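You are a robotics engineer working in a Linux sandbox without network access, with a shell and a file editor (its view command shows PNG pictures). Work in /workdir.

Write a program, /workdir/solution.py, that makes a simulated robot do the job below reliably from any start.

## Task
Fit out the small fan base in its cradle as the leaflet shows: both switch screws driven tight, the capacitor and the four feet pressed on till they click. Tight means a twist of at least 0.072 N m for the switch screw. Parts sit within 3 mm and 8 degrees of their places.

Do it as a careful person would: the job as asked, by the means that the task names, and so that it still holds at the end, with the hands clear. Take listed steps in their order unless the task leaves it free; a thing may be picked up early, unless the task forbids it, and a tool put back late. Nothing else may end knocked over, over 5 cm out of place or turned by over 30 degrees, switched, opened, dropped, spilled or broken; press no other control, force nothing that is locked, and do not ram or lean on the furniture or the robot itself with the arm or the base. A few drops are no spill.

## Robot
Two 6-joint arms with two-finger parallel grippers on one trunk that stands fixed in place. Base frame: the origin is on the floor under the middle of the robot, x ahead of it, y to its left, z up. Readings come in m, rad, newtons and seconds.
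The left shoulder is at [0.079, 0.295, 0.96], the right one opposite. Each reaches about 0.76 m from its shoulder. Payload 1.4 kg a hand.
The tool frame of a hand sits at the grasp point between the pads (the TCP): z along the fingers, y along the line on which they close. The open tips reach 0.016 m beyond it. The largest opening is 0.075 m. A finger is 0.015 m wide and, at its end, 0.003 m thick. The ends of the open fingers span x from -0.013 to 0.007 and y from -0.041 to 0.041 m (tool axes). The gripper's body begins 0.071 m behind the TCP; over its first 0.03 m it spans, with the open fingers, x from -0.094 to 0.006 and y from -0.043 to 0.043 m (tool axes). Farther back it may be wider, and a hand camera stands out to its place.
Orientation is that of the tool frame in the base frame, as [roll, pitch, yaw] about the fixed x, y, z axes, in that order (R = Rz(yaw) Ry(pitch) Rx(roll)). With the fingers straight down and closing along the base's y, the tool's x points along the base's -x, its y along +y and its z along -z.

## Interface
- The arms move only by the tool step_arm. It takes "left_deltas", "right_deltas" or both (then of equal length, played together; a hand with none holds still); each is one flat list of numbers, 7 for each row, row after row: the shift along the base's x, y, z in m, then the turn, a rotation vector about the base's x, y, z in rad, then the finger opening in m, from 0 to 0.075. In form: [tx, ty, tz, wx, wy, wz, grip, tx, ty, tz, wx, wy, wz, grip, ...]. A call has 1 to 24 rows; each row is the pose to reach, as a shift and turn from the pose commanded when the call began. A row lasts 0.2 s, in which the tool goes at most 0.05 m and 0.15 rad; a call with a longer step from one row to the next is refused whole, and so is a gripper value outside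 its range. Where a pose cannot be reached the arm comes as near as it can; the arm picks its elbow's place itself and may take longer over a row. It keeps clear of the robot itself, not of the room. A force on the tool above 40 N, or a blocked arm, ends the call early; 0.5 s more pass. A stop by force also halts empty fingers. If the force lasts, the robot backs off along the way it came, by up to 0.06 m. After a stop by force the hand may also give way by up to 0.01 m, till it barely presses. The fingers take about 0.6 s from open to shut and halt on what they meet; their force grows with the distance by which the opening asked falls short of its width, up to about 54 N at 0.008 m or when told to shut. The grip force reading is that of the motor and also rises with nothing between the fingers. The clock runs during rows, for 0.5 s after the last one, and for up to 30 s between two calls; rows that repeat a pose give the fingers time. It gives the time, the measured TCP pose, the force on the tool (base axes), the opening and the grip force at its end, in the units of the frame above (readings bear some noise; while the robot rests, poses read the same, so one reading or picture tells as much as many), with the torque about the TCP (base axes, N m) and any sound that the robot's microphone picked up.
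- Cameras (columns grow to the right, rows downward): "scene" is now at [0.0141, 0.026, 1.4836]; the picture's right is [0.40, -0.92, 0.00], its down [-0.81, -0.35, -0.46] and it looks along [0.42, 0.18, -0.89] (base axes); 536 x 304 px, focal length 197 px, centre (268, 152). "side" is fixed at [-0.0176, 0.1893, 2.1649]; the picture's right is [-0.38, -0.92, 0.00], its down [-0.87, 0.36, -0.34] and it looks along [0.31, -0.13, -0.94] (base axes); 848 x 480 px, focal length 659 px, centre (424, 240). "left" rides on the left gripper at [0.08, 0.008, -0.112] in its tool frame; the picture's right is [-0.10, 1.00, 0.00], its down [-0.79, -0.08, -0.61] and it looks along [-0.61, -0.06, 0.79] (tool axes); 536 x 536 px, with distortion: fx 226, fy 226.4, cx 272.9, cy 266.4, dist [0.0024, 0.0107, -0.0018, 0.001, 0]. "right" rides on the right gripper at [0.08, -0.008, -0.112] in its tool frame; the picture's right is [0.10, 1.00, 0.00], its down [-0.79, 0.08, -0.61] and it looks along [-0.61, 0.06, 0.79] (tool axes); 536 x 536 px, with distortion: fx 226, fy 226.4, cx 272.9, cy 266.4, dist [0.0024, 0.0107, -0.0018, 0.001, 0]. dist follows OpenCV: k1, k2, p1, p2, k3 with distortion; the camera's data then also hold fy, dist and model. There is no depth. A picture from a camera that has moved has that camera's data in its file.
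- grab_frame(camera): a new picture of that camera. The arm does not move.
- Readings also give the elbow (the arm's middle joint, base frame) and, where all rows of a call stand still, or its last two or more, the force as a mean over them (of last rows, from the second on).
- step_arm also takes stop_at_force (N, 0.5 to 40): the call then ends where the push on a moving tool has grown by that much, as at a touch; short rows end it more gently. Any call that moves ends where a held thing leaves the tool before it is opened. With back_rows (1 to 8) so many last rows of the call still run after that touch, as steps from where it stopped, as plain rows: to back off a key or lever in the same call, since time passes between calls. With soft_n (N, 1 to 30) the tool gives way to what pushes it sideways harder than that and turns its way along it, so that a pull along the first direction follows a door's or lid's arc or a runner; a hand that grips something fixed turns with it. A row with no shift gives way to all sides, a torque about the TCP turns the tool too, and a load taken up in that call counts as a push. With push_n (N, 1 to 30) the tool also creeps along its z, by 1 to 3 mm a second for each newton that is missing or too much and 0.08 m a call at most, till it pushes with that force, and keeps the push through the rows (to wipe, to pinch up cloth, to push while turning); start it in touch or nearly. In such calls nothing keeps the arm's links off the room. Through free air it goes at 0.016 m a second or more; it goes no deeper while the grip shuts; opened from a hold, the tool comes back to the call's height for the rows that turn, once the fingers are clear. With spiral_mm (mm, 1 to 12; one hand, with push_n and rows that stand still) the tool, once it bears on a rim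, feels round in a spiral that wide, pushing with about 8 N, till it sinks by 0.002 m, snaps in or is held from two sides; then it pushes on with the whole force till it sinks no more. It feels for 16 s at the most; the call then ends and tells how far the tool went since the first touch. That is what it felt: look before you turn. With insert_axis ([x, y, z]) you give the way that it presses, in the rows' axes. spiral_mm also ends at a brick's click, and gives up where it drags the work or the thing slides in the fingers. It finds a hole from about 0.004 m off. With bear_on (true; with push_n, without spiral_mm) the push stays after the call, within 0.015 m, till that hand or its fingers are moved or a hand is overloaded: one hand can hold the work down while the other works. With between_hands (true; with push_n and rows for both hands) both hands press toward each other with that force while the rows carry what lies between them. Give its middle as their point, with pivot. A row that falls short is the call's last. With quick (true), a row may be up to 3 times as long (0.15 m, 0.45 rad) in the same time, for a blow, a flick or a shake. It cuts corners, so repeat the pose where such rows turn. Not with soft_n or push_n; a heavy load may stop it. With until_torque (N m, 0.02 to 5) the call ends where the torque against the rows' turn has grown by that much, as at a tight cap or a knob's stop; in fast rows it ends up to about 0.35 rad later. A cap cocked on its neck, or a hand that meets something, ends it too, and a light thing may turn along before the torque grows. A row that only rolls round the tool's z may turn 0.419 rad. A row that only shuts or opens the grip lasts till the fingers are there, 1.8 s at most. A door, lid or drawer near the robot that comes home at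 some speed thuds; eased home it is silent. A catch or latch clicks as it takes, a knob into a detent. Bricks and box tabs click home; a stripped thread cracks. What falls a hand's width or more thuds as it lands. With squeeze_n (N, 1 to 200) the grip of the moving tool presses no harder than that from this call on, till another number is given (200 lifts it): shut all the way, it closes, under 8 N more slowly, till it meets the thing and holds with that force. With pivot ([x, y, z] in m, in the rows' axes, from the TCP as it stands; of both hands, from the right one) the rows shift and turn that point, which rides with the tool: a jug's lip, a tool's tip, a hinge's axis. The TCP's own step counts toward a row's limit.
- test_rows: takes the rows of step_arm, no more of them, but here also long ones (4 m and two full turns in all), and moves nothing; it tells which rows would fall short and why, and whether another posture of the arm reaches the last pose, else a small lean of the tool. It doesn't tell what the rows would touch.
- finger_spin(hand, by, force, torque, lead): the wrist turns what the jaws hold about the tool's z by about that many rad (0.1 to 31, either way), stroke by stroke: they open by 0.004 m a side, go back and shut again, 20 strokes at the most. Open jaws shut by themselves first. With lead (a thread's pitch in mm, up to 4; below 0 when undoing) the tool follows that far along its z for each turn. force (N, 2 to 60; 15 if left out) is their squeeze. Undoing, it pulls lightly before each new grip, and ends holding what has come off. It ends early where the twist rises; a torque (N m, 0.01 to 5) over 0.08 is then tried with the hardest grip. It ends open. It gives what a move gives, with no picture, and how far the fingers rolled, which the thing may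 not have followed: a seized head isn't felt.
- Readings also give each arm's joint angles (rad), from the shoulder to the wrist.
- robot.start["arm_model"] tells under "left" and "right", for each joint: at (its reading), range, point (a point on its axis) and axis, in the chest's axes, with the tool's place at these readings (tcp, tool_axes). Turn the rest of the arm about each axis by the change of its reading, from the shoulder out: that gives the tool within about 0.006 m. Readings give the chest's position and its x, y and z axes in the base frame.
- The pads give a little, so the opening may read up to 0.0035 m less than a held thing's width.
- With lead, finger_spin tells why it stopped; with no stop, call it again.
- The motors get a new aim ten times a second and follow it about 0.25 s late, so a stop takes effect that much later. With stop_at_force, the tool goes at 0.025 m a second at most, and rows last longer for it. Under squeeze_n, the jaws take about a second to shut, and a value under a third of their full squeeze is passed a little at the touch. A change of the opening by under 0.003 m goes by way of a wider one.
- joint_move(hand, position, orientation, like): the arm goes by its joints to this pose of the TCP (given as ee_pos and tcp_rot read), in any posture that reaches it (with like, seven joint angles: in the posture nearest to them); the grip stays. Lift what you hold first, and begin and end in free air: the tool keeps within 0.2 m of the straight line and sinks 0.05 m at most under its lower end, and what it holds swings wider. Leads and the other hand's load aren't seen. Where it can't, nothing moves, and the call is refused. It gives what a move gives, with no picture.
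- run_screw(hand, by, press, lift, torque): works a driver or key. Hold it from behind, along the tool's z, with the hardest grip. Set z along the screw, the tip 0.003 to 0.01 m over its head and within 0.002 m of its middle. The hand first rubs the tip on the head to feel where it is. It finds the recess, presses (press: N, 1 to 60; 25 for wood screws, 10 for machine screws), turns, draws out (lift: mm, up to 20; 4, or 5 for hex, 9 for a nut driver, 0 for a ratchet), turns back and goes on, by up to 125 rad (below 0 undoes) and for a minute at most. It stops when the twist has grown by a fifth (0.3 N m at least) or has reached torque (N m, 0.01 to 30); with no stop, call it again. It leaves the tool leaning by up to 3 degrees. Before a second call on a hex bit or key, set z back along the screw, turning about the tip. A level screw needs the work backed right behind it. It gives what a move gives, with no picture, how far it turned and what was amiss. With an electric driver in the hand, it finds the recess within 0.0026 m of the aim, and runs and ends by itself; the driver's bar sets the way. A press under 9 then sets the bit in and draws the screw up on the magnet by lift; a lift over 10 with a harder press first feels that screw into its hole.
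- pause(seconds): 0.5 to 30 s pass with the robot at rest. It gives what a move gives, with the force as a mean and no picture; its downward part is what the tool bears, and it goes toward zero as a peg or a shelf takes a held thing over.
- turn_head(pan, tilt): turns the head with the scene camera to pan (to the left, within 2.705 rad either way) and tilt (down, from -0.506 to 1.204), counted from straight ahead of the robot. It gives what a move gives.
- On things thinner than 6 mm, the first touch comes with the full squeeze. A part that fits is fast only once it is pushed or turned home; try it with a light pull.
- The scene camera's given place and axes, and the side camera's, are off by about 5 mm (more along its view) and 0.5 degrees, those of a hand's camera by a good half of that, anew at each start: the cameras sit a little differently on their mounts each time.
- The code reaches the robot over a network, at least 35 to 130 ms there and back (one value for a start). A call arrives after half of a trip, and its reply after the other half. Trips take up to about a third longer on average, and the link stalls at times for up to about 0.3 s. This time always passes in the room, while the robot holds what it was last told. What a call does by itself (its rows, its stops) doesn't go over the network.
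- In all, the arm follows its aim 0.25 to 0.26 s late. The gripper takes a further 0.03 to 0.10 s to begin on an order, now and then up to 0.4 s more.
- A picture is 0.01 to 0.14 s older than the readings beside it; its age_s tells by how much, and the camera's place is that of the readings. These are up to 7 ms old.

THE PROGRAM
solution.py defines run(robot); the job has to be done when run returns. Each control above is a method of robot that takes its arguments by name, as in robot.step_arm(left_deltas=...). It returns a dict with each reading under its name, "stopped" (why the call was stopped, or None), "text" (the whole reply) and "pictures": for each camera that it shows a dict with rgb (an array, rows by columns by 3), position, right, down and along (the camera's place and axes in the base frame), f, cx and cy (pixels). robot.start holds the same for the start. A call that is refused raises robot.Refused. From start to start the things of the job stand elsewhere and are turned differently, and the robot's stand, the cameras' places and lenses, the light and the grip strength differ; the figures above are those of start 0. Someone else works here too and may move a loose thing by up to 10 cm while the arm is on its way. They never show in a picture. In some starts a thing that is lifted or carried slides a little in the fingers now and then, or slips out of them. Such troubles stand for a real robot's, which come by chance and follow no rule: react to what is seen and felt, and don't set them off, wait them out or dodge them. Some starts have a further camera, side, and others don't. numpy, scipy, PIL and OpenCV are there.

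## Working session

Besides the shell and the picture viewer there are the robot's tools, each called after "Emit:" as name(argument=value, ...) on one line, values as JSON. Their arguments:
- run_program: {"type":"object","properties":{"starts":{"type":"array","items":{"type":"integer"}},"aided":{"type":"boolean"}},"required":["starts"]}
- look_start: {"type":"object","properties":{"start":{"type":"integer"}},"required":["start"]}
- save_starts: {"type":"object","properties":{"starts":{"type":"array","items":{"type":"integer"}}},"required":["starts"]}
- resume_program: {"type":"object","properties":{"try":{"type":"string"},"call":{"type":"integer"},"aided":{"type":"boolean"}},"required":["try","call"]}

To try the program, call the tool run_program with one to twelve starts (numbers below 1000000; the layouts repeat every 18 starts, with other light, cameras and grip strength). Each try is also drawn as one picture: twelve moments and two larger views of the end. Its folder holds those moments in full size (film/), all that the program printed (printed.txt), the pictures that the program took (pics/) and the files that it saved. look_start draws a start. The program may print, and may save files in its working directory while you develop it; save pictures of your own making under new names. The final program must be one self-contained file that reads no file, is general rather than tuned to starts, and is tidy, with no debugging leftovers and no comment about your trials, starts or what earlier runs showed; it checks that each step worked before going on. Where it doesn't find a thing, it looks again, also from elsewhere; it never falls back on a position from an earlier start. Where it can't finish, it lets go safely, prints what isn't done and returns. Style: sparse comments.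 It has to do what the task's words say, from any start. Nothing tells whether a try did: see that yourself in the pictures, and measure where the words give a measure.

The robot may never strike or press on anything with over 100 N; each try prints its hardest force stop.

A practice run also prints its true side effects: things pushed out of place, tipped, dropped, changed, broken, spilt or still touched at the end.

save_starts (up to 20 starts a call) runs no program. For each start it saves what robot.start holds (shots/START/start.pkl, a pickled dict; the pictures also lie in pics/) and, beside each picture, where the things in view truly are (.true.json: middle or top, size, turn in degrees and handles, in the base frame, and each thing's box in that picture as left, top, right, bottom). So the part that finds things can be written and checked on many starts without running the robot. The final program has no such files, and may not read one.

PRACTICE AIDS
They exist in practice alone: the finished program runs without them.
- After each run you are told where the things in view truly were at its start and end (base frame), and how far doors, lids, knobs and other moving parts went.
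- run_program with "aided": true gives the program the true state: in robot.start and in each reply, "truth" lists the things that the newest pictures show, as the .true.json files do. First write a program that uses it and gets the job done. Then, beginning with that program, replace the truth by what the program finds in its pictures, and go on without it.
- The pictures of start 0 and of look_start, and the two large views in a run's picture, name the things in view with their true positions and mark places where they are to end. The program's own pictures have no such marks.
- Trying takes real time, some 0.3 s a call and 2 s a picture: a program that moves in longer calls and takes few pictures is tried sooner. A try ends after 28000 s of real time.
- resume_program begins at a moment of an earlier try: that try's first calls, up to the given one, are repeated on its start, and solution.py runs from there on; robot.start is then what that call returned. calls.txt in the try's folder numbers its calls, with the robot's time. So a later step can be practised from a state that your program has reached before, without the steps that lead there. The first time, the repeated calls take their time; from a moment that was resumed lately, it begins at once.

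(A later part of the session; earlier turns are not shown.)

View /workdir/tmp/s1.png

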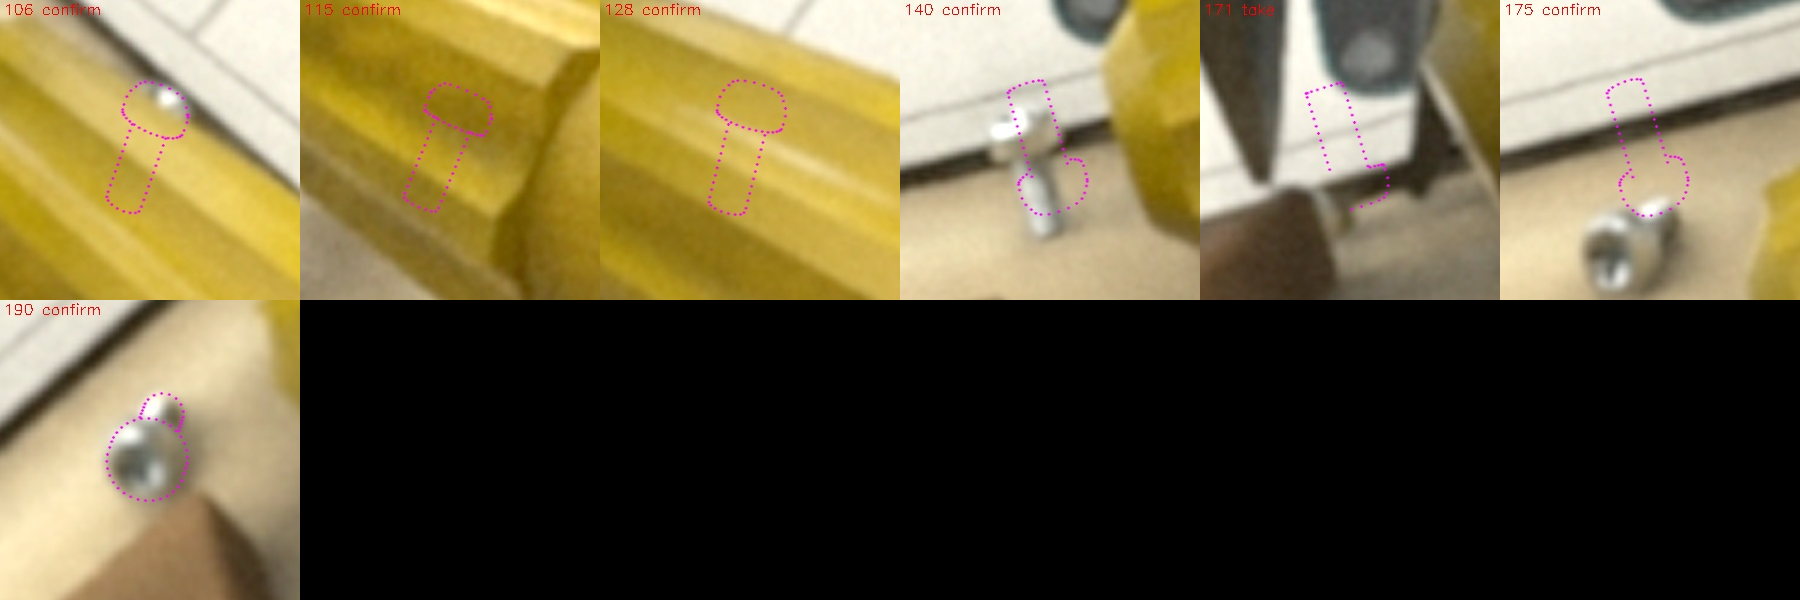

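```bash
cd /workdir && wc -l src/*.py && cat src/arm.py src/world.py
```

```text
   270 src/arm.py
    31 src/devarm.py
   131 src/devlog.py
   359 src/find.py
    55 src/hand.py
   561 src/handle.py
    37 src/job.py
   138 src/kin.py
    85 src/kinds.py
   123 src/parts.py
   208 src/plan.py
   384 src/screw.py
   160 src/see.py
   107 src/shape.py
   232 src/world.py
  2881 total


# ---------------------------------------------------------------- the arms

FRICTION, SAG = np.array([[9, 32, 18, 16, 16, 12], [0, -4, -4, 0.5, 0, 0]]) * 1e-3
# a short pulse of the aim moves a joint by GAIN times what the pulse has beyond BREAKAWAY
GAIN, BREAKAWAY = np.array([0.8, 0.68, 0.62, 0.54, 0.6, 0.62]), np.array([12, 28, 16, 11, 14.5, 12.5]) * 1e-3
SCATTER = np.array([2.5, 2, 4, 2, 1.3, 1.5]) * 1e-3
STIFFNESS = np.array([80, 80, 80, 40, 10, 10.0])
LOWEST, HIGHEST = np.array([-9, -9, 0.42, -9, -9, -9]), np.array([9, 9, 2.55, 9, 9, 9])
OPEN = 0.075


class Trouble(Exception):
    pass


class Dropped(Trouble):
    pass


class Missing(Trouble):
    pass


def gravity_torque(chain, F):
    tau = np.zeros(6)
    at = np.array([apply(M, p) for M, p in zip(F, chain.P)])
    ax = np.array([M[:3, :3] @ a for M, a in zip(F, chain.A)])
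    masses = ((1, chain.P[1] + (0, 0, 0.13), 1.47), (2, chain.P[2] + (-0.05, 0, 0.12), 0.98), (3, chain.P[3] + (0, 0, 0.04), 0.47),
              (4, chain.wrist, 0.4), (5, apply(chain.home, (-0.04, 0, -0.09)), 0.6))
    for i, p, m in masses:
        lever = apply(F[i], p) - at[:i + 1]
        tau[:i + 1] += 9.81 * m * (ax[:i + 1, 1] * lever[:, 0] - ax[:i + 1, 0] * lever[:, 1])
    return tau


class Arm:
    # errors: joint zeros, sag, gear play, the shoulder's place, the camera's place (6 each)
    USUAL = np.r_[[0] * 6, 0, 0.5, 1.5, 3.5, 3.5, 0, -2.6, -1.8, -0.5, -0.8, -2, -1.4, [0] * 12] * 1e-3
    SPREAD = np.r_[8, 12, 12, 50, 25, 45, 0.1, 0.5, 1, 2, 4, 0.1, 0.4, [0.8] * 5, 2, 2, 2, 2, 2, 0.1, 3, 3, 3, 5, 5, 5] * 1e-3

    def __init__(self, robot, name):
        self.robot, self.name, self.chain = robot, name, Chain(robot.start, name)
        self.side, self.root = self.chain.side, self.chain.P[0]
        self.note(robot.start)
        self.lens = inv(self.chain.fk(self.q)) @ View(robot.start['pictures'][name]).told
        self.errors, self.sure = self.USUAL.copy(), None
        self.sent, self.grip = self.chain.fk(self.q), min(self.gap, OPEN)
        self.play, self.fix, self.load, self.clicks = np.zeros(6), np.eye(4), None, 0
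        self.tint, self.tint_doubt, self.dbg = np.array([0.12, -0.23]), 0.4, []
        elbow, wrist = self.chain.P[2:4]
        self.forearm = pose(rot(EY * math.atan2(*(wrist - elbow)[::2])), elbow)

    def note(self, reply):
        """The pose is read more finely than the joints, but says little about a nearly straight elbow: use both."""
        q = np.array(reply[self.name + '_joint angles'])[[0, 1, 3, 4, 5, 6]]
        T, R = self.chain.fk(q), Rotation.from_euler('xyz', reply[self.name + '_tcp_rot']).as_matrix()
        weight = np.repeat([12, 2], 3)
        J = self.chain.jacobian(q) * weight[:, None]
        left = np.r_[reply[self.name + '_ee_pos'] - T[:3, 3], rotvec(R @ T[:3, :3].T)] * weight
        self.q = q + np.linalg.solve(J.T @ J + np.eye(6), J.T @ left)
        self.gap, self.reply = reply[self.name + '_finger_gap'], reply

    # where the hand truly is

    def links(self, q, play, tau=None):
        e = self.errors
        tau = gravity_torque(self.chain, self.chain.frames(q)) if tau is None else tau
        stand = pose(None, self.root) @ twist(e[18:24]) @ pose(None, -self.root)
        return stand, q + e[:6] + e[6:12] * tau + e[12:18] * play

    def tool(self, q=None):
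        stand, true = self.links(self.q, self.play) if q is None else self.links(q, 0)
        return self.fix @ stand @ self.chain.fk(true)

    def mount(self):
        return self.lens @ twist(self.errors[24:])

    def reach(self, tools):
        """For the tool's poses the true joint angles, and the room left to the limits."""
        true, room = self.chain.ik(pose(None, self.root) @ inv(self.fix @ pose(None, self.root) @ twist(self.errors[18:24])) @ tools)
        q = true - self.errors[:6]
        limits = np.minimum(q - np.maximum(self.chain.lo + FRICTION, LOWEST), np.minimum(self.chain.hi - FRICTION, HIGHEST) - q)
        return true, np.minimum(limits.min(-1), np.where(room < 0, room, 9))

    def solve(self, T):
        """The readings at which the tool is at T, and the room left."""
        true, room = self.reach(T)
        return 2 * true - self.links(true, 0)[1], room

    def measure_mount(self, views):
        """The fingers in the pictures tell how the camera sits on the hand."""
        bare = [copy.copy(v) for v in views]
        for v in bare:
            v.T, v.hiders = self.lens, []
        fit = fit_edges([finger_outline(v.gap / MM) for v in bare], np.eye(4), bare, Arm.SPREAD[24:], (12, 10, 8, 6, 4, 3, 2, 1.5, 1.5))
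        if fit.share > 0.5:
            blur = 9 * np.linalg.inv(fit.info + np.eye(6) * 1e2) + np.diag([0.25e-3] * 3 + [1e-3] * 3) ** 2
            A = adjoint(self.lens)
            self.sure = untwist(inv(self.lens) @ inv(fit.T) @ self.lens), A.T @ np.linalg.inv(blur) @ A

    def balls(self, gap=None):
        hand = hand_balls(round((self.grip if gap is None else gap) / MM), self.side)
        if self.load is None:
            return hand
        pts = apply(self.load.held, self.load.shape.skin)
        return np.vstack([hand, np.c_[pts, np.zeros(len(pts))]])

    def wrist_motor(self, tools):
        wrist = tools[:, :3] @ np.r_[self.chain.wrist_in_tool, 1]
        out = np.cross(tools[:, :3, 2], np.cross(EZ, wrist - self.root))
        return wrist + 0.04 * out / (np.linalg.norm(out, axis=1)[:, None] + 1e-9)

    def solids(self):
        tool = self.tool()
        parts = [(hand_shape(round(self.gap / MM)), tool), (CAMERA, tool @ self.lens), (FOREARM, self.chain.frames(self.q)[2] @ self.forearm)]
        return parts + ([(self.load.shape, tool @ self.load.held)] if self.load else [])

    # moving

    def send(self, aims, grip=None, **options):
        """One row for each of these motor aims, and more where a step would be too long."""
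        self.grip = self.grip if grip is None else float(np.clip(grip, 0, OPEN))
        far = 2.8 if options.get('quick') else 0.95
        poses, last = [], self.sent
        for q in aims:
            T = self.chain.fk(np.clip(q, np.maximum(self.chain.lo + 0.003, LOWEST - 0.13), self.chain.hi - 0.003))
            d = untwist(inv(last) @ T)
            n = max(1, math.ceil(max(np.linalg.norm(d[:3]) / 0.05, np.linalg.norm(d[3:]) / 0.15) / far))
            poses += [between(last, T, k / n) for k in range(1, n + 1)]
            last = T
        while poses:
            rows = [np.r_[T[:3, 3] - self.sent[:3, 3], rotvec(T[:3, :3] @ self.sent[:3, :3].T), self.grip] for T in poses[:24]]
            n = next((i for i, r in enumerate(rows) if np.linalg.norm(r[3:6]) > 2.8), len(rows))
            self.note(self.robot.step_arm(**{self.name + '_deltas': np.ravel(rows[:n]).tolist()}, **options))
            self.sent, poses = poses[n - 1], poses[n:]
            self.clicks += 'snap' in self.reply['text']
            if self.reply['stopped']:
                self.sent, poses = self.chain.fk(self.q), []
            if self.load and self.gap < 0.002:
                raise Dropped('the %s has slipped out' % self.load.name)

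    def friction(self, q):
        return FRICTION + (0, 0.0028 * (abs(gravity_torque(self.chain, self.chain.frames(q))[1]) - 10), 0, 0, 0, 0)

    def ease(self, q, force=(0, 0, 0), at=None):
        """The motor aim that leaves the joints at ease at q, while the tool presses with this force."""
        force = force(q) if callable(force) else force
        lever = np.zeros(3) if at is None else apply(pose(self.chain.fk(q)[:3, :3]), at)
        wrench = np.r_[force, np.cross(lever, force)] + (0, 0, 9.81 * self.load.kind.mass if self.load else 0, 0, 0, 0)
        return q + self.chain.jacobian(q).T @ wrench / STIFFNESS + SAG

    def follow(self, path, grip=None, pace=1.0, force=(0, 0, 0), at=None, **options):
        """Along the joint path, with the friction made up for."""
        aims, last = [], self.q
        for q in path:
            d = untwist(inv(self.chain.fk(last)) @ self.chain.fk(q))
            n = max(1, math.ceil(max(np.linalg.norm(d[:3]) / 0.04, np.linalg.norm(d[3:]) / 0.125, abs(q - last).max() / 0.16) / pace))
            for k in range(1, n + 1):
                self.play = np.clip(self.play + (q - last) / n / 0.003, -1, 1)
                step = last + (q - last) * k / n
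                aims.append(self.ease(step, force, at) + 0.9 * self.friction(step) * self.play * np.clip(abs(q - last) / 0.004, 0, 1))
            last = q
        self.send(aims + aims[-1:], grip, **options)
        d = untwist(inv(self.chain.fk(last)) @ self.chain.fk(self.q))
        return not self.reply['stopped'] and np.linalg.norm(d[:3]) < 0.025 and np.linalg.norm(d[3:]) < 0.1

    def shake(self, path, strength, force=(0, 0, 0), at=None):
        """Along the joint path while the motors rock to and fro, which frees the joints from their friction."""
        knots = np.linspace(0, len(strength) - 1, len(path))
        middle = [self.ease(np.array([np.interp(k, knots, column) for column in np.array(path).T]), force, at) for k in range(len(strength))]
        rock = self.friction(self.q) * (1, 1, -1, 1, 1, 1)
        self.play = np.zeros(6)
        self.send([q + rock * s * (-1) ** i for i, (q, s) in enumerate(zip(middle, strength)) for _ in (0, 1)] + middle[-1:], quick=True)

    def dip(self, depth, force=0.0, at=None):
        """Lower the tool by the shoulder alone, on an arc that the other joints' friction keeps exact."""
        ease, step = self.ease(self.q, -EZ * force, at), -depth / self.chain.jacobian(self.q)[2, 1]
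        self.play[1] = np.sign(step)
        aim = ease + np.eye(6)[1] * (step + 1.1 * self.friction(self.q)[1] * np.sign(step))
        self.send([(ease + aim) / 2, aim, aim])

    def pulse(self, step, more=0):
        """Move some joints by a small step, while friction keeps the others where they are."""
        before, ease = self.q, self.ease(self.q)
        kick = np.sign(step) * (BREAKAWAY + self.friction(self.q) - FRICTION + more) + step / GAIN
        self.send([ease + kick] * 2 + [ease + step], quick=True)
        self.play = np.clip(self.play + (self.q - before) / 0.003, -1, 1)

    def settle(self, goal, weights, offset=0, tries=10):
        """Pulse the joints that serve best, till the tool's weighted error (shift and turn, base axes) is under 1.
        goal gives the wanted pose anew after each pulse, as the play in the gears shows only in pictures."""
        more, errors = np.zeros((2, 6)), []
        for turn in range(tries + 1):
            T, tool = goal(), self.tool()
            error = weights @ np.r_[(T - tool)[:3, 3], rotvec(T[:3, :3] @ tool[:3, :3].T)] + offset
            errors.append(np.linalg.norm(error))
            if errors[-1] < 1 or turn == tries or turn > 3 and min(errors[-4:]) > max(2.5, 0.9 * errors[-5]):
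                return errors[-1]
            J, best = weights @ self.chain.jacobian(self.q + self.errors[:6]), (np.inf, None)
            risk = 0.02 + 0.15 * np.sum((J * SCATTER) ** 2, 0)
            for chosen in list(itertools.product((0, 1), repeat=6))[1:]:
                A = J * chosen
                step = np.linalg.solve(A.T @ A + np.eye(6) * 300, A.T @ error)
                cost = np.sum((error - J @ step) ** 2) + 300 * step @ step + np.dot(chosen, np.minimum(risk, 0.7))
                best = min(best, (cost, step), key=lambda b: b[0])
            step, before = best[1] / max(1, abs(best[1]).max() / 0.025), self.q
            way = (step > 0).astype(int), np.arange(6)
            self.pulse(step, more[way])
            more[way] += np.clip((step - self.q + before) * np.sign(step) * 0.6, -0.003, 0.004)
            self.dbg.append((step, self.q - before, error))

    def fingers(self, grip, **options):
        self.send([self.ease(self.q)] * 2, grip, **options)

    def anchor(self):
        """Make the commanded pose known again."""
        T = self.chain.fk(self.q)
        like = list(self.reply[self.name + '_joint angles'])
        turn = Rotation.from_matrix(T[:3, :3]).as_euler('xyz').tolist()
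        try:
            self.note(self.robot.joint_move(hand=self.name, position=T[:3, 3].tolist(), orientation=turn, like=like))
        except self.robot.Refused:
            pass
        self.sent = T


class Rig:
    """Learns the arms' errors and the base's place from every picture that shows the base."""

    def __init__(self, arms, base):
        self.arms, self.base, self.sightings = arms, base, []

    def add(self, view, fit):
        tau = gravity_torque(view.arm.chain, view.arm.chain.frames(view.q))
        blur = 4 * np.linalg.inv(fit.info + np.eye(6) * 1e2) + np.diag([0.25e-3] * 3 + [0.6e-3] * 3) ** 2
        self.sightings.append((view.arm, view.q, view.play, tau, inv(view.T) @ fit.T, blur))
        for _ in range(3 if len(self.sightings) < 16 else 1):
            self.improve()

    def improve(self):
        H, b = np.diag(np.r_[[Arm.SPREAD[k % 30] ** -2 for k in range(60)], 1e2, 1e2, 1e1]), np.zeros(63)
        for i, arm in enumerate(self.arms):
            own = slice(30 * i, 30 * i + 30)
            b[own] = (arm.USUAL - arm.errors) / arm.SPREAD ** 2
            if arm.sure is not None:
                lens = slice(30 * i + 24, 30 * i + 30)
                H[lens, lens] += arm.sure[1]
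                b[lens] += arm.sure[1] @ (arm.sure[0] - arm.errors[24:])
        back = inv(self.base)
        for arm, q, play, tau, seen, blur in self.sightings:
            stand, true = arm.links(q, play, tau)
            F = [back @ stand @ M for M in arm.chain.frames(true)]
            camera = F[-1] @ arm.chain.home @ arm.mount()
            ax = np.array([M[:3, :3] @ a for M, a in zip(F, arm.chain.A)])
            joints = np.c_[np.cross([apply(M, p) for M, p in zip(F, arm.chain.P)], ax), ax].T
            J, k = np.zeros((6, 63)), 30 * self.arms.index(arm)
            J[:, k:k + 30] = np.hstack([joints, joints * tau, joints * play, adjoint(back @ pose(None, arm.root)), adjoint(camera)])
            J[:, 60:] = -np.eye(6)[:, [0, 1, 5]]
            r = untwist(camera @ seen)
            W = np.linalg.inv(blur + joints @ joints.T * 1e-3 ** 2)
            if sum(s[0] is arm for s in self.sightings) > 3:
                W = W / max(1, r @ W @ r / 20) ** 0.8
            H += J.T @ W @ J
            b -= J.T @ W @ r
        x = np.linalg.solve(H, b)
        for i, arm in enumerate(self.arms):
            arm.errors = arm.errors + x[30 * i:30 * i + 30]
        self.base = self.base @ flat(x[60], x[61], 0, x[62])


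# ---------------------------------------------------------------- the bench

TRUNK = Shape().prism(rect(300, 400, 0, (-20, 0)), 0, 1600, edges='')
for _y in (-300, 300):
    TRUNK.prism(disc(130, (60, _y), 8), 800, 1010, edges='')
TRUNK.done()
LEAFLET = Shape().prism(rect(300, 520, 0, (310, 0)), 0, 260, rect(120, 520, 0, (400, 0)), edges='').done()


class Thing:
    """T: its pose while it lies somewhere. held: its pose in the tool frame while a hand has it."""

    def __init__(self, name, T, rest):
        self.name, self.kind, self.shape = name, KINDS[name], KINDS[name].shape
        self.T, self.held, self.rest, self.fitted, self.misses, self.doubted = T, None, rest, False, [], False

    @property
    def at(self):
        return apply(self.T, self.kind.middle)

    @property
    def skin(self):
        return apply(self.T, self.shape.skin[::2])


class Bench:
    """What is known to stand where, and the ways round it."""

    def __init__(self, robot):
        self.robot = robot
        self.arms = [Arm(robot, name) for name in HANDS]
        self.rig, self.things, self.ceiling, self.clutter = None, [], TABLE + 0.16, None
        self.rng, self.learning, self.sighted = np.random.default_rng(0), True, []

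    @property
    def base(self):
        return self.rig.base

    def other(self, arm):
        return self.arms[arm is self.arms[0]]

    def solids(self):
        fixed = [(shape, self.base) for shape in (BASE, CRADLE, LEAFLET)] if self.rig else []
        return fixed + [(t.shape, t.T) for t in self.things if t.T is not None]

    def room(self, arm, tools, balls=None, but=None, alone=False):
        """For each of the tool's poses the least distance of the hand from everything else."""
        tools, balls = np.reshape(tools, (-1, 4, 4)), arm.balls() if balls is None else balls
        if len(tools) > 120:
            return np.concatenate([self.room(arm, tools[k:k + 120], balls, but, alone) for k in range(0, len(tools), 120)])
        pts, r = balls[:, :3] @ tools[:, :3, :3].transpose(0, 2, 1) + tools[:, None, :3, 3], balls[:, 3]
        if arm is not None:
            pts, r = np.concatenate([pts, arm.wrist_motor(tools)[:, None]], 1), np.r_[r, 0.038]
        d = pts[..., 2] - self.ceiling
        if arm is not None and self.rig:
            # the wall is thinner than the gaps between the balls, so what lies across it has to pass over it
            back = inv(self.base)
            tips = beyond_wall(apply(back, tools[:, :3] @ (0, 0, 0.012, 1)))[:, None]
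            across = (beyond_wall(pts @ back[:3, :3].T + back[:3, 3]) * tips < 0) & (abs(tips) > 0.008)
            d[across] = np.minimum(d[across], pts[across, 2] - TABLE - RIM * MM)
        pts, r, d = pts.reshape(-1, 3), np.tile(r, len(tools)), d.ravel()
        solids = [(shape, T) for shape, T in self.solids() if but is None or T is not but.T] + self.sighted + [(TRUNK, np.eye(4))]
        if not alone:
            other = self.other(arm)
            solids += other.solids()
        low, high = pts.min(0), pts.max(0)
        for shape, T in solids:
            middle, within = apply(T, shape.ball[:3]), shape.ball[3] + 0.04
            if np.linalg.norm(middle - middle.clip(low, high)) < within + 0.05:
                near = np.nonzero(np.einsum('ij,ij->i', pts - middle, pts - middle) < (within + r) ** 2)[0]
                if len(near):
                    d[near] = np.minimum(d[near], shape.depth(apply(inv(T), pts[near])))
        if self.clutter is not None:
            near = pts[:, 2] - r < TABLE + 0.09
            d[near] = np.minimum(d[near], self.clutter.distance(pts[near]))
        return (d - r).reshape(len(tools), -1).min(1)

    def free(self, arm, a, b, margin):
        n = int(abs(b - a).max() / 0.06) + 3
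        s = np.linspace(0, 1, n)
        room = self.room(arm, [arm.tool(a + k * (b - a)) for k in s])
        way = np.linalg.norm((arm.tool(a) - arm.tool(b))[:3, 3]) + 0.1 * abs(b - a).max()
        slope = 0.3 * way * (abs(b - a)[[0, 4, 5]].max() > 0.02)
        return (room >= np.minimum(margin, np.minimum(room[0] + slope * s, room[-1] + slope * (1 - s)) - 0.002)).all()

    def raised(self, arm, q, rise):
        T = arm.tool(q)
        inward = unit(np.r_[arm.root[:2] - T[:2, 3], 0])
        for pull in (0, 0.15, 0.3, 0.6):
            up, room = arm.solve(shifted(T, (EZ + inward * pull) * rise))
            if room > 0:
                return up
        return q

    def route(self, arm, goal, margin=0.025):
        rises = sorted(((a, b) for a in (0, 0.04, 0.08, 0.14) for b in (0, 0.04, 0.08, 0.14)), key=sum)
        for hub in (False, True):
            for a, b in rises:
                way = [self.raised(arm, arm.q, a)] * (a > 0) + [self.raised(arm, goal, b)] * (b > 0) + [goal]
                if hub:
                    middle = (arm.q + goal) / 2
                    way.insert(int(a > 0), np.r_[middle[0], 0.25, 1.3, 1.3, middle[4:]])
                if all(self.free(arm, p, q, margin) for p, q in zip([arm.q] + way, way)):
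                    return way
        return None

    def travel(self, arm, goal, grip=None, may_clear=True):
        arm.grip = arm.grip if grip is None else min(grip, OPEN)
        for _ in range(2):
            way = self.route(arm, goal)
            if way is None and may_clear:
                self.park(self.other(arm))
            for margin in (0.025, 0.012, 0.004):
                way = way or self.route(arm, goal, margin)
            if way is None:
                return False
            arrived = arm.follow(way)
            arm.fix = np.eye(4)
            if arrived:
                return True
            say('not arrived', (arm.q - goal) * 1e3)
            arm.anchor()
            if may_clear:
                self.park(self.other(arm))
        return False

    def go(self, arm, goal, grip=None):
        if not self.travel(arm, goal, grip):
            raise Trouble('the %s arm does not get where it is sent' % arm.name)

    def park(self, arm):
        away = np.array([0.95 * arm.side * arm.chain.A[0, 2], -0.1, 1.55, 1.2, math.pi / 2, 0])
        if abs(arm.q - away).max() > 0.1:
            self.travel(arm, away, may_clear=False)

    # looking

    def outlooks(self, arm, target, distance, spin=None, tilt=None, show=None):
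        """Postures from which the arm's camera faces the target, the best first. show: points that should not be hidden."""
        n, u = 2500, self.rng.uniform
        heading = math.atan2(*(target - arm.root)[1::-1]) + u(-0.5, 0.5, n) * (spin is None)
        turn = u(-2.2, 2.2, n) if spin is None else spin + u(-0.3, 0.3, n)
        lean = u(-0.3, 1.0, n) if tilt is None else tilt + u(-0.15, 0.15, n)
        R = Rotation.from_euler('ZYZ', np.c_[heading, -lean, turn]).as_matrix() @ DOWN
        aside, far = u(-0.4, 0.4, n), distance / u(0.4, 1, n)
        ray = np.einsum('nij,nj->ni', R, np.c_[u(-0.42, -0.12, n), aside, np.ones(n)])
        ray /= np.linalg.norm(ray, axis=1)[:, None]
        eyes, tools = target - ray * far[:, None], np.tile(np.eye(4), (n, 1, 1))
        tools[:, :3, :3], tools[:, :3, 3] = R, eyes - R @ arm.lens[:3, 3]
        q, room = arm.reach(tools)
        ok = np.nonzero((room > 0.05) & (ray[:, 2] < -0.3))[0]
        cost = far / distance / -ray[:, 2] + aside ** 2 + 0.08 * abs(q - arm.q).max(1)
        ok = ok[np.argsort(cost[ok])][:400]
        if len(ok):
            ok = ok[self.room(arm, tools[ok]) > 0.03][:100]
        if show is not None:
            walls = [(shape, inv(T)) for shape, T in self.solids() + self.sighted if shape.depth(apply(inv(T), [target]))[0] > 0]
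            hid = {k: np.any([shape.blocks(apply(back, show), apply(back, eyes[k])) for shape, back in walls], 0).mean() for k in ok[:40]}
            ok = sorted(hid, key=lambda k: cost[k] + 5 * hid[k])
        return [arm.solve(tools[k])[0] for k in ok[:12]]

    def face(self, arm, target, distance, **how):
        for q in self.outlooks(arm, np.asarray(target), distance, **how):
            if self.route(arm, q) is not None and self.travel(arm, q):
                return True
        return False

    def look_at(self, arm, target, distance, **how):
        return self.look(arm) if self.face(arm, target, distance, **how) else None

    def dress(self, view):
        """Work out where the camera was, by the joints and by the base in the picture, and what may hide things from it."""
        arm = view.arm
        stand, true = arm.links(view.q, view.play)
        tool = stand @ arm.chain.fk(true)
        view.fix = view.earlier
        if view.seen is not None:
            A = adjoint(pose(None, -tool[:3, 3]) @ self.base)
            stiff = A.T @ np.diag(1 / np.square([0.003] * 3 + [0.008] * 3)) @ A
            now, before = (untwist(inv(self.base) @ T) for T in (tool @ arm.mount() @ view.seen, inv(view.earlier) @ self.base))
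            x = np.linalg.solve(view.info / 4 + 3 * stiff, view.info / 4 @ now + 2 * stiff @ before)
            view.fix = self.base @ inv(self.base @ twist(x))
        view.tool = view.fix @ tool
        view.T = view.tool @ arm.mount()
        view.hiders = [(hand_shape(round(view.gap / MM)), view.tool, 0.0012), (hand_shape(round(view.beside[1] / MM)), view.beside[0], 0.003)]
        view.hiders += [(t.shape, t.T, -0.0003 if t.name == 'plate' else 0.0008) for t in self.things if t.T is not None]
        view.load = view.tool @ arm.load.held if arm.load else None
        if arm.load:
            view.hiders.append((arm.load.shape, view.load, 0.0012))

    def look(self, arm):
        view = View(self.robot.grab_frame(camera=arm.name)['pictures'][arm.name])
        view.arm, view.q, view.play, view.gap, view.earlier = arm, arm.q, arm.play, arm.gap, arm.fix
        view.beside, view.seen, view.share = (self.other(arm).tool(), self.other(arm).gap), None, 0.0
        self.dress(view)
        if len(view.visible(BASE, self.base)) > (150 if self.learning else 60):
            known = sum(s[0] is arm for s in self.rig.sightings) > 3
            fit = fit_edges(BASE, self.base, [view], [0.006] * 3 + [0.02] * 3, (5, 4, 3, 2, 1.5, 1.5)) if known else None
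            if fit is None or fit.share < 0.6:
                search = (42, (-0.1, -0.05, 0, 0.05, 0.1)) if self.learning else (15,)
                guess = view.T @ inv(swing_to_match(BASE, self.base, view, *search)) @ self.base
                other = fit_edges(BASE, guess, [view], [0.02] * 3 + [0.1] * 3, (10, 8, 6, 5, 4, 3, 2, 2, 1.5, 1.5)) if self.learning else \
                    fit_edges(BASE, guess, [view], [0.006] * 3 + [0.02] * 3, (6, 5, 4, 3, 2, 1.5, 1.5), self.base)
                fit = other if fit is None or other.share > fit.share + 0.1 else fit
            view.share = fit.share
            if fit.share > 0.5:
                view.seen, view.info = inv(view.T) @ fit.T, fit.info
                if self.learning:
                    self.rig.add(view, fit)
                self.dress(view)
        arm.fix = view.fix
        view.hiders += [(BASE, self.base, 0), (CRADLE, self.base, 0)]
        return view

    def find_base(self):
        pan, tilt = self.robot.start['head pan, tilt']
        for turn in (0, 0.4, -0.4, 0.8, -0.8):
            self.robot.turn_head(pan=pan + turn, tilt=tilt)
            view = View(self.robot.grab_frame(camera='scene')['pictures']['scene'])
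            hsv = cv2.cvtColor(view.rgb, cv2.COLOR_RGB2HSV)
            teal = (abs(hsv[..., 0] - 92.0) < 9) & (hsv[..., 1] > 90) & (hsv[..., 2] > 30)
            outlines = cv2.findContours(teal.astype(np.uint8), cv2.RETR_EXTERNAL, cv2.CHAIN_APPROX_NONE)[0]
            for outline in sorted(outlines, key=cv2.contourArea, reverse=True)[:3]:
                middle, size, angle = cv2.minAreaRect(view.on_level(outline[:, 0], TABLE + 0.075)[:, :2].astype(np.float32))
                if 0.13 < min(size) < 0.2 and 0.18 < max(size) < 0.25:
                    yaw = math.radians(angle + 90 * (size[0] > size[1]))
                    yaw += math.pi * (np.dot(middle, (math.cos(yaw), math.sin(yaw))) < 0)
                    self.rig = Rig(self.arms, flat(*middle, TABLE, yaw))
                    return
        raise Trouble('the fan base is not in sight')
```

```bash
cd /workdir && cat src/plan.py
```

```text
# ---------------------------------------------------------------- choosing grips

def grip_costs(bench, arm, thing, T, slack, grips=None, least=0.001):
    """For each grip of the thing at the pose T the least cost of having the hand there, and the tool's pose for it."""
    G, width = grips or thing.kind.grips[:2]
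    tools = T @ thing.kind.turns[:, None] @ G
    cost = np.full(tools.shape[:2], np.inf)
    ok = (abs(tools[..., 2, 1]) < (0.7 if grips else 0.125)) & (tools[..., 2, 2] < 0.05)
    room, elbow = np.zeros((2,) + ok.shape)
    q, room[ok] = arm.reach(tools[ok])
    elbow[ok] = q[:, 2]
    for w in np.unique(width):
        some = (room > 0.01) & (width == w)
        if some.any():
            hand = tools[some]
            clear = bench.room(arm, hand, hand_balls(round((w + slack) / MM), arm.side), but=thing, alone=True)
            eye = hand[:, :3, :3] @ unit(arm.lens[:3, 3])
            awkward = (np.arccos(-hand[:, 2, 2].clip(-1, 1)) / 0.9) ** 2 + 30 * hand[:, 2, 1] ** 2 + 7 * np.maximum(0, 1.05 - elbow[some]) ** 2
            cramped = 1.5 * np.maximum(0, 1 - room[some] / 0.2) ** 2 + 1.5 * np.maximum(0, 1 - clear / 0.004) ** 2 + 4 * (clear < 0.001)
            blind = 1 - eye[:, 2] + 15 * np.maximum(0, eye[:, 2] - thing.kind.steepest)
            cost[some] = np.where(clear < least, np.inf, awkward + cramped + blind)
    for who, R in thing.misses if T is thing.T else []:
        cost += 4 * (who == arm.name) * np.exp((np.sum(tools[..., :3, :3] * R, (-1, -2)) - 3) / 0.2)
    best = cost.argmin(0)
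    return cost.min(0), tools[best, np.arange(len(G))]


def seat_costs(bench, arm, thing, seat, grips=None, least=-0.001):
    """As grip_costs for the part in its seat; where that is hard on the hand, it may let go a little above it or aslant."""
    options = []
    for drop, lean in seat.ways:
        cost, tools = grip_costs(bench, arm, thing, shifted(bench.base @ seat.T @ pose(rot(-EY * lean)), EZ * drop), 0.005, grips, least)
        options.append((cost + drop * 120 + lean * 15, tools, np.full(len(cost), drop)))
    cost, tools, drops = (np.array(column) for column in zip(*options))
    best = cost.argmin(0), np.arange(cost.shape[1])
    return cost[best], tools[best], drops[best]


def spare_spots(bench, thing):
    """Free places on the bench within easy reach of the left arm, of the right arm and of both."""
    grid = apply(bench.base, [(x, y, 0.004) for x in np.arange(bench.front, 0.1, 0.01) for y in np.arange(-0.42, 0.3, 0.01)])
    ball = np.zeros((1, 4))
    saved, bench.ceiling = bench.ceiling, 0
    free = np.minimum(bench.room(None, [pose(None, p) for p in grid], ball, but=thing, alone=True), bench.clutter.bare(grid) + 0.005) - thing.shape.ball[3]
    bench.ceiling = saved
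    cramped = 3 * np.maximum(0, 0.03 - free) + 10 * (free < 0.008)
    away = [np.linalg.norm(grid[:, :2] - arm.root[:2], axis=1) for arm in bench.arms]
    scores = [abs(away[0] - 0.38), abs(away[1] - 0.38), np.maximum(*away)]
    return [grid[k] for k in {(score + cramped).argmin() for score in scores} if free[k] > 0.008]


class Move:
    """One arm takes the thing by a grip and brings the tool to a pose; the thing lies in the rest, or is in its seat if that is None."""

    def __init__(self, cost, arm, G, width, take, put=None, rest=None, drop=0.0):
        self.cost, self.arm, self.G, self.width, self.take, self.put, self.rest, self.drop = cost, arm, G, width, take, put, rest, drop
        self.slack, self.room, self.rough = 0.009, 0.001, False


def next_move(bench, thing, seat, relays=True):
    """The first move of the cheapest way to the seat, which may lead over up to three spare places."""
    G, width, own = thing.kind.grips
    here = [grip_costs(bench, arm, thing, thing.T, 0.009) for arm in bench.arms]
    there = [seat_costs(bench, arm, thing, seat) for arm in bench.arms]
    start, goal = np.array([h[0] for h in here]) + own, np.array([t[0] for t in there])
    a, g = np.unravel_index((start + goal).argmin(), start.shape)
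    best = Move((start + goal)[a, g], bench.arms[a], G[g], width[g], here[a][1][g], there[a][1][g], None, there[a][2][g])
    if relays and best.cost > 6 and np.isfinite(start).any():
        stops = []
        for spot in spare_spots(bench, thing):
            for index, rest in enumerate(thing.kind.rests[:None if thing.rest else 1]):
                period = 2 * math.pi / (len(thing.kind.turns) if abs(rest[2, 2]) > 0.99 else 1)
                for yaw in np.arange(0, period - 1e-6, math.pi / 6):
                    both = [grip_costs(bench, arm, thing, flat(spot[0], spot[1], TABLE, yaw) @ rest, 0.009) for arm in bench.arms]
                    stops.append((np.array([b[0] for b in both]), [b[1] for b in both], index))
        costs = np.array([s[0].ravel() for s in stops]).reshape(len(stops), start.size)
        fare = np.tile(own, 2) + 1.5
        onward = (costs + goal.ravel() + fare).min(1)
        links = np.array([(costs + row + fare).min(1) for row in costs]).reshape(len(stops), len(stops))
        for _ in range(2 if stops else 0):
            onward = np.minimum(onward, (links + onward).min(1))
        total = costs + start.ravel() + onward[:, None]
        if stops and total.min() < best.cost:
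            k, a, g = np.unravel_index(total.argmin(), (len(stops),) + start.shape)
            best = Move(total.min(), bench.arms[a], G[g], width[g], here[a][1][g], stops[k][1][a][g], stops[k][2])
    return best if np.isfinite(best.cost) else None


def surface(shape, step):
    pts = []
    for face in (f for faces in shape.faces for f in faces):
        n = int(np.linalg.norm(face - face[0], axis=1).max() / step) + 2
        u, v = np.indices((n, n)).reshape(2, -1, 1) / (n - 1)
        pts += [face[0] + u * (a - face[0] + v * (b - a)) for a, b in zip(face[1:], face[2:])]
    pts = np.vstack(pts)
    return pts[np.unique(np.round(pts / step), axis=0, return_index=True)[1]]


def pinch(bench, arm, thing):
    """The best way to nip a thing that no proper grip can get at, found by sampling round the best so far."""
    size, rng = thing.shape.ball[3], bench.rng
    pts = apply(thing.T, surface(thing.shape, size / 10))
    top = np.r_[thing.at[:2], pts[:, 2].max() - 0.003]
    heading = math.atan2(*(top - arm.root)[1::-1])

    def poses(x):
        tools = np.tile(np.eye(4), (len(x), 1, 1))
        tools[:, :3, :3] = Rotation.from_euler('ZYX', x[:, :3] + (heading, 0, 0)).as_matrix() @ DOWN
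        tools[:, :3, 3] = top + x[:, 3:] * size - tools[:, :3, 2] * 0.012
        return tools

    def rate(x):
        tools = poses(x)
        q, spare = arm.reach(tools)
        merit, width, clear = np.minimum(0, spare - 0.02) * 100 - 50, np.zeros(len(x)), np.zeros(len(x))
        for k in np.nonzero(spare > 0)[0]:
            p = apply(inv(tools[k]), pts) / MM
            inside = pad_overlap(p[:, ::2])
            if (inside > 0).sum() > 3:
                ends, near = np.sort(p[inside > 0, 1])[[0, 1, 2, -3, -2, -1]], p[inside > -3, 1]
                tools[k], width[k] = tools[k] @ pose(None, EY * (near.max() + near.min()) / 2 * MM), np.ptp(near) * MM
                bite = min(inside[s * (p[:, 1] - ends.mean()) > 0.36 * np.ptp(p[inside > -6, 1])].max(initial=-3) for s in (1, -1))
                axes = abs(tools[k][:3, 1] @ thing.T[:3, :3])
                askew = math.acos(min(1, max(math.hypot(*axes[:2]), axes[2]) if thing.kind.round else axes.max()))
                merit[k] = min(bite, 4) - 3 * max(0, 2.5 - bite) - (askew / 0.4) ** 2 - 20 * max(0, askew - 0.55) - 4 * max(0, 0.65 - q[k, 2])
                merit[k] -= 30 * (width[k] > 0.06)
        gaps = np.ceil(width / 0.002) * 2 + 4
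        for gap in np.unique(gaps[width > 0]):
            some = (gaps == gap) & (width > 0)
            clear[some] = bench.room(arm, tools[some], hand_balls(int(gap), arm.side), but=thing, alone=True) / MM
        merit += np.minimum(clear, 2) + 0.3 * np.minimum(clear, 6) + np.minimum(0, arm.reach(tools)[1] - 0.02) * 100
        for who, R in thing.misses:
            merit -= 2 * (who == arm.name) * np.exp((np.sum(tools[:, :3, :3] * R, (1, 2)) - 3) / 0.1)
        return merit, tools, width, clear * MM

    x = rng.uniform(-1, 1, (40000, 6)) * (3.1, 1.2, 0.7, 0.4, 0.4, 0.1)
    x = x[arm.reach(poses(x))[1] > 0][:400]
    if not len(x):
        return None
    merit = rate(x)[0]
    for spread in np.geomspace(0.25, 0.02, 12):
        keep = np.argsort(-merit)[:max(5, int(spread * 160))]
        new = x[rng.choice(keep, 300)] + rng.normal(0, spread, (300, 6)) * (1, 0.6, 1, 1, 1, 0.6)
        x, merit = np.vstack([x[keep], new]), np.r_[merit[keep], rate(new)[0]]
    merit, tool, width, clear = (r[0] for r in rate(x[[merit.argmax()]]))
    move = Move(10 - merit, arm, inv(thing.T) @ tool, width, tool)
    move.slack, move.room, move.rough = 0.006, min(clear, 0.001) - 0.001, True
    return move if merit > -12 else None


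def any_move(bench, thing):
    """A move that only gets the thing into a hand, to be laid down somewhere handier."""
    G, width, own = thing.kind.grips
    moves = []
    for arm in bench.arms:
        cost, tools = grip_costs(bench, arm, thing, thing.T, 0.009)
        g = (cost + own).argmin()
        moves.append(Move(cost[g] + own[g], arm, G[g], width[g], tools[g]))
    if min(move.cost for move in moves) > 9:
        moves += [move for move in (pinch(bench, arm, thing) for arm in bench.arms) if move]
    best = min(moves, key=lambda move: move.cost)
    if not np.isfinite(best.cost):
        raise Trouble('the %s is out of reach' % thing.name)
    return best


def choose(bench, seat):
    """Which loose part goes to the seat, and its first move; parts of a kind are shared out among their seats."""
    for arm in bench.arms:
        arm.fix = np.eye(4)
    seats = [seat] + [s for s in SEATS if s.name == seat.name and s is not seat and not s.done]
    loose = [t for t in bench.things if t.name == seat.name and not t.fitted]
    if len(loose) < len(seats):
        raise Trouble('a %s is not to be found' % seat.name)
    order = (0,)
    if len(loose) > 1:
        here = [[grip_costs(bench, arm, t, t.T, 0.009)[0] for arm in bench.arms] for t in loose]
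        there = [[seat_costs(bench, arm, loose[0], s)[0] for arm in bench.arms] for s in seats]
        costs = np.array([[min(15, (np.array(h) + t + loose[0].kind.grips[2]).min()) for t in there] for h in here])
        costs[:, 0] -= [50 * (math.dist(t.at, apply(bench.base @ seat.T, t.kind.middle)) < 0.02) for t in loose]
        order = min(itertools.permutations(range(len(loose))), key=lambda p: sum(costs[i][k] for k, i in enumerate(p)) + 0.01 * costs[p[0]][0])
    thing = loose[order[0]]
    move = next_move(bench, thing, seat)
    if move is None or len(thing.misses) > 1 and move.cost > 12:
        if not any(np.isfinite(seat_costs(bench, arm, thing, seat)[0]).any() for arm in bench.arms):
            raise Trouble('no hand can get at the seat of the ' + seat.name)
        move = any_move(bench, thing)
    return thing, move


class Seat:
    """A part's place in the base. depth: how far it goes down after it first meets something. drop: how high it may be let go.
    near: the height under which it is surely in."""

    def __init__(self, name, x, y, z, depth, near, drop=0.0, clicks=False, fine=0.75, push=1.0, leans=()):
        self.name, self.T, self.done, self.fast = name, flat(x * MM, y * MM, z * MM), False, False
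        self.depth, self.near, self.clicks, self.fine, self.push = depth * MM, near * MM, clicks, fine, push
        self.ways = [(d * MM, 0) for d in np.linspace(0, drop, 4 if drop else 1)] + [(lean * 0.01, lean) for lean in leans]


SEATS = ([Seat(colour + ' key', -34, y, FLOOR - 12.5, 12.5, 2.5, 4) for colour, y in (('red', 33), ('white', 11), ('yellow', -11), ('blue', -33))]
         + [Seat('switch', -34, 0, BOSS, 8.6, 2, leans=(0.05, 0.1))]
         + [Seat('screw', -34, y, BOSS - 4.3, 7.3, 2, fine=0.6, push=0.6) for y in (61, -61)]
         + [Seat('capacitor', 18, -47, FLOOR, 9, 5, clicks=True), Seat('terminal', 6, 8, FLOOR, 10, 2.5, 3), Seat('weight', 18, 55, FLOOR, 13, 2.5, 3),
            Seat('grommet', 73.65, 0, 62.4, 17.6, 2.5, 10), Seat('plate', 0, 0, POST, 3.2, 1.2)]
         + [Seat('foot', x, y, RIM - 11.5, 11.5, 5.5, clicks=True, fine=0.6) for x, y in POSTS])
```

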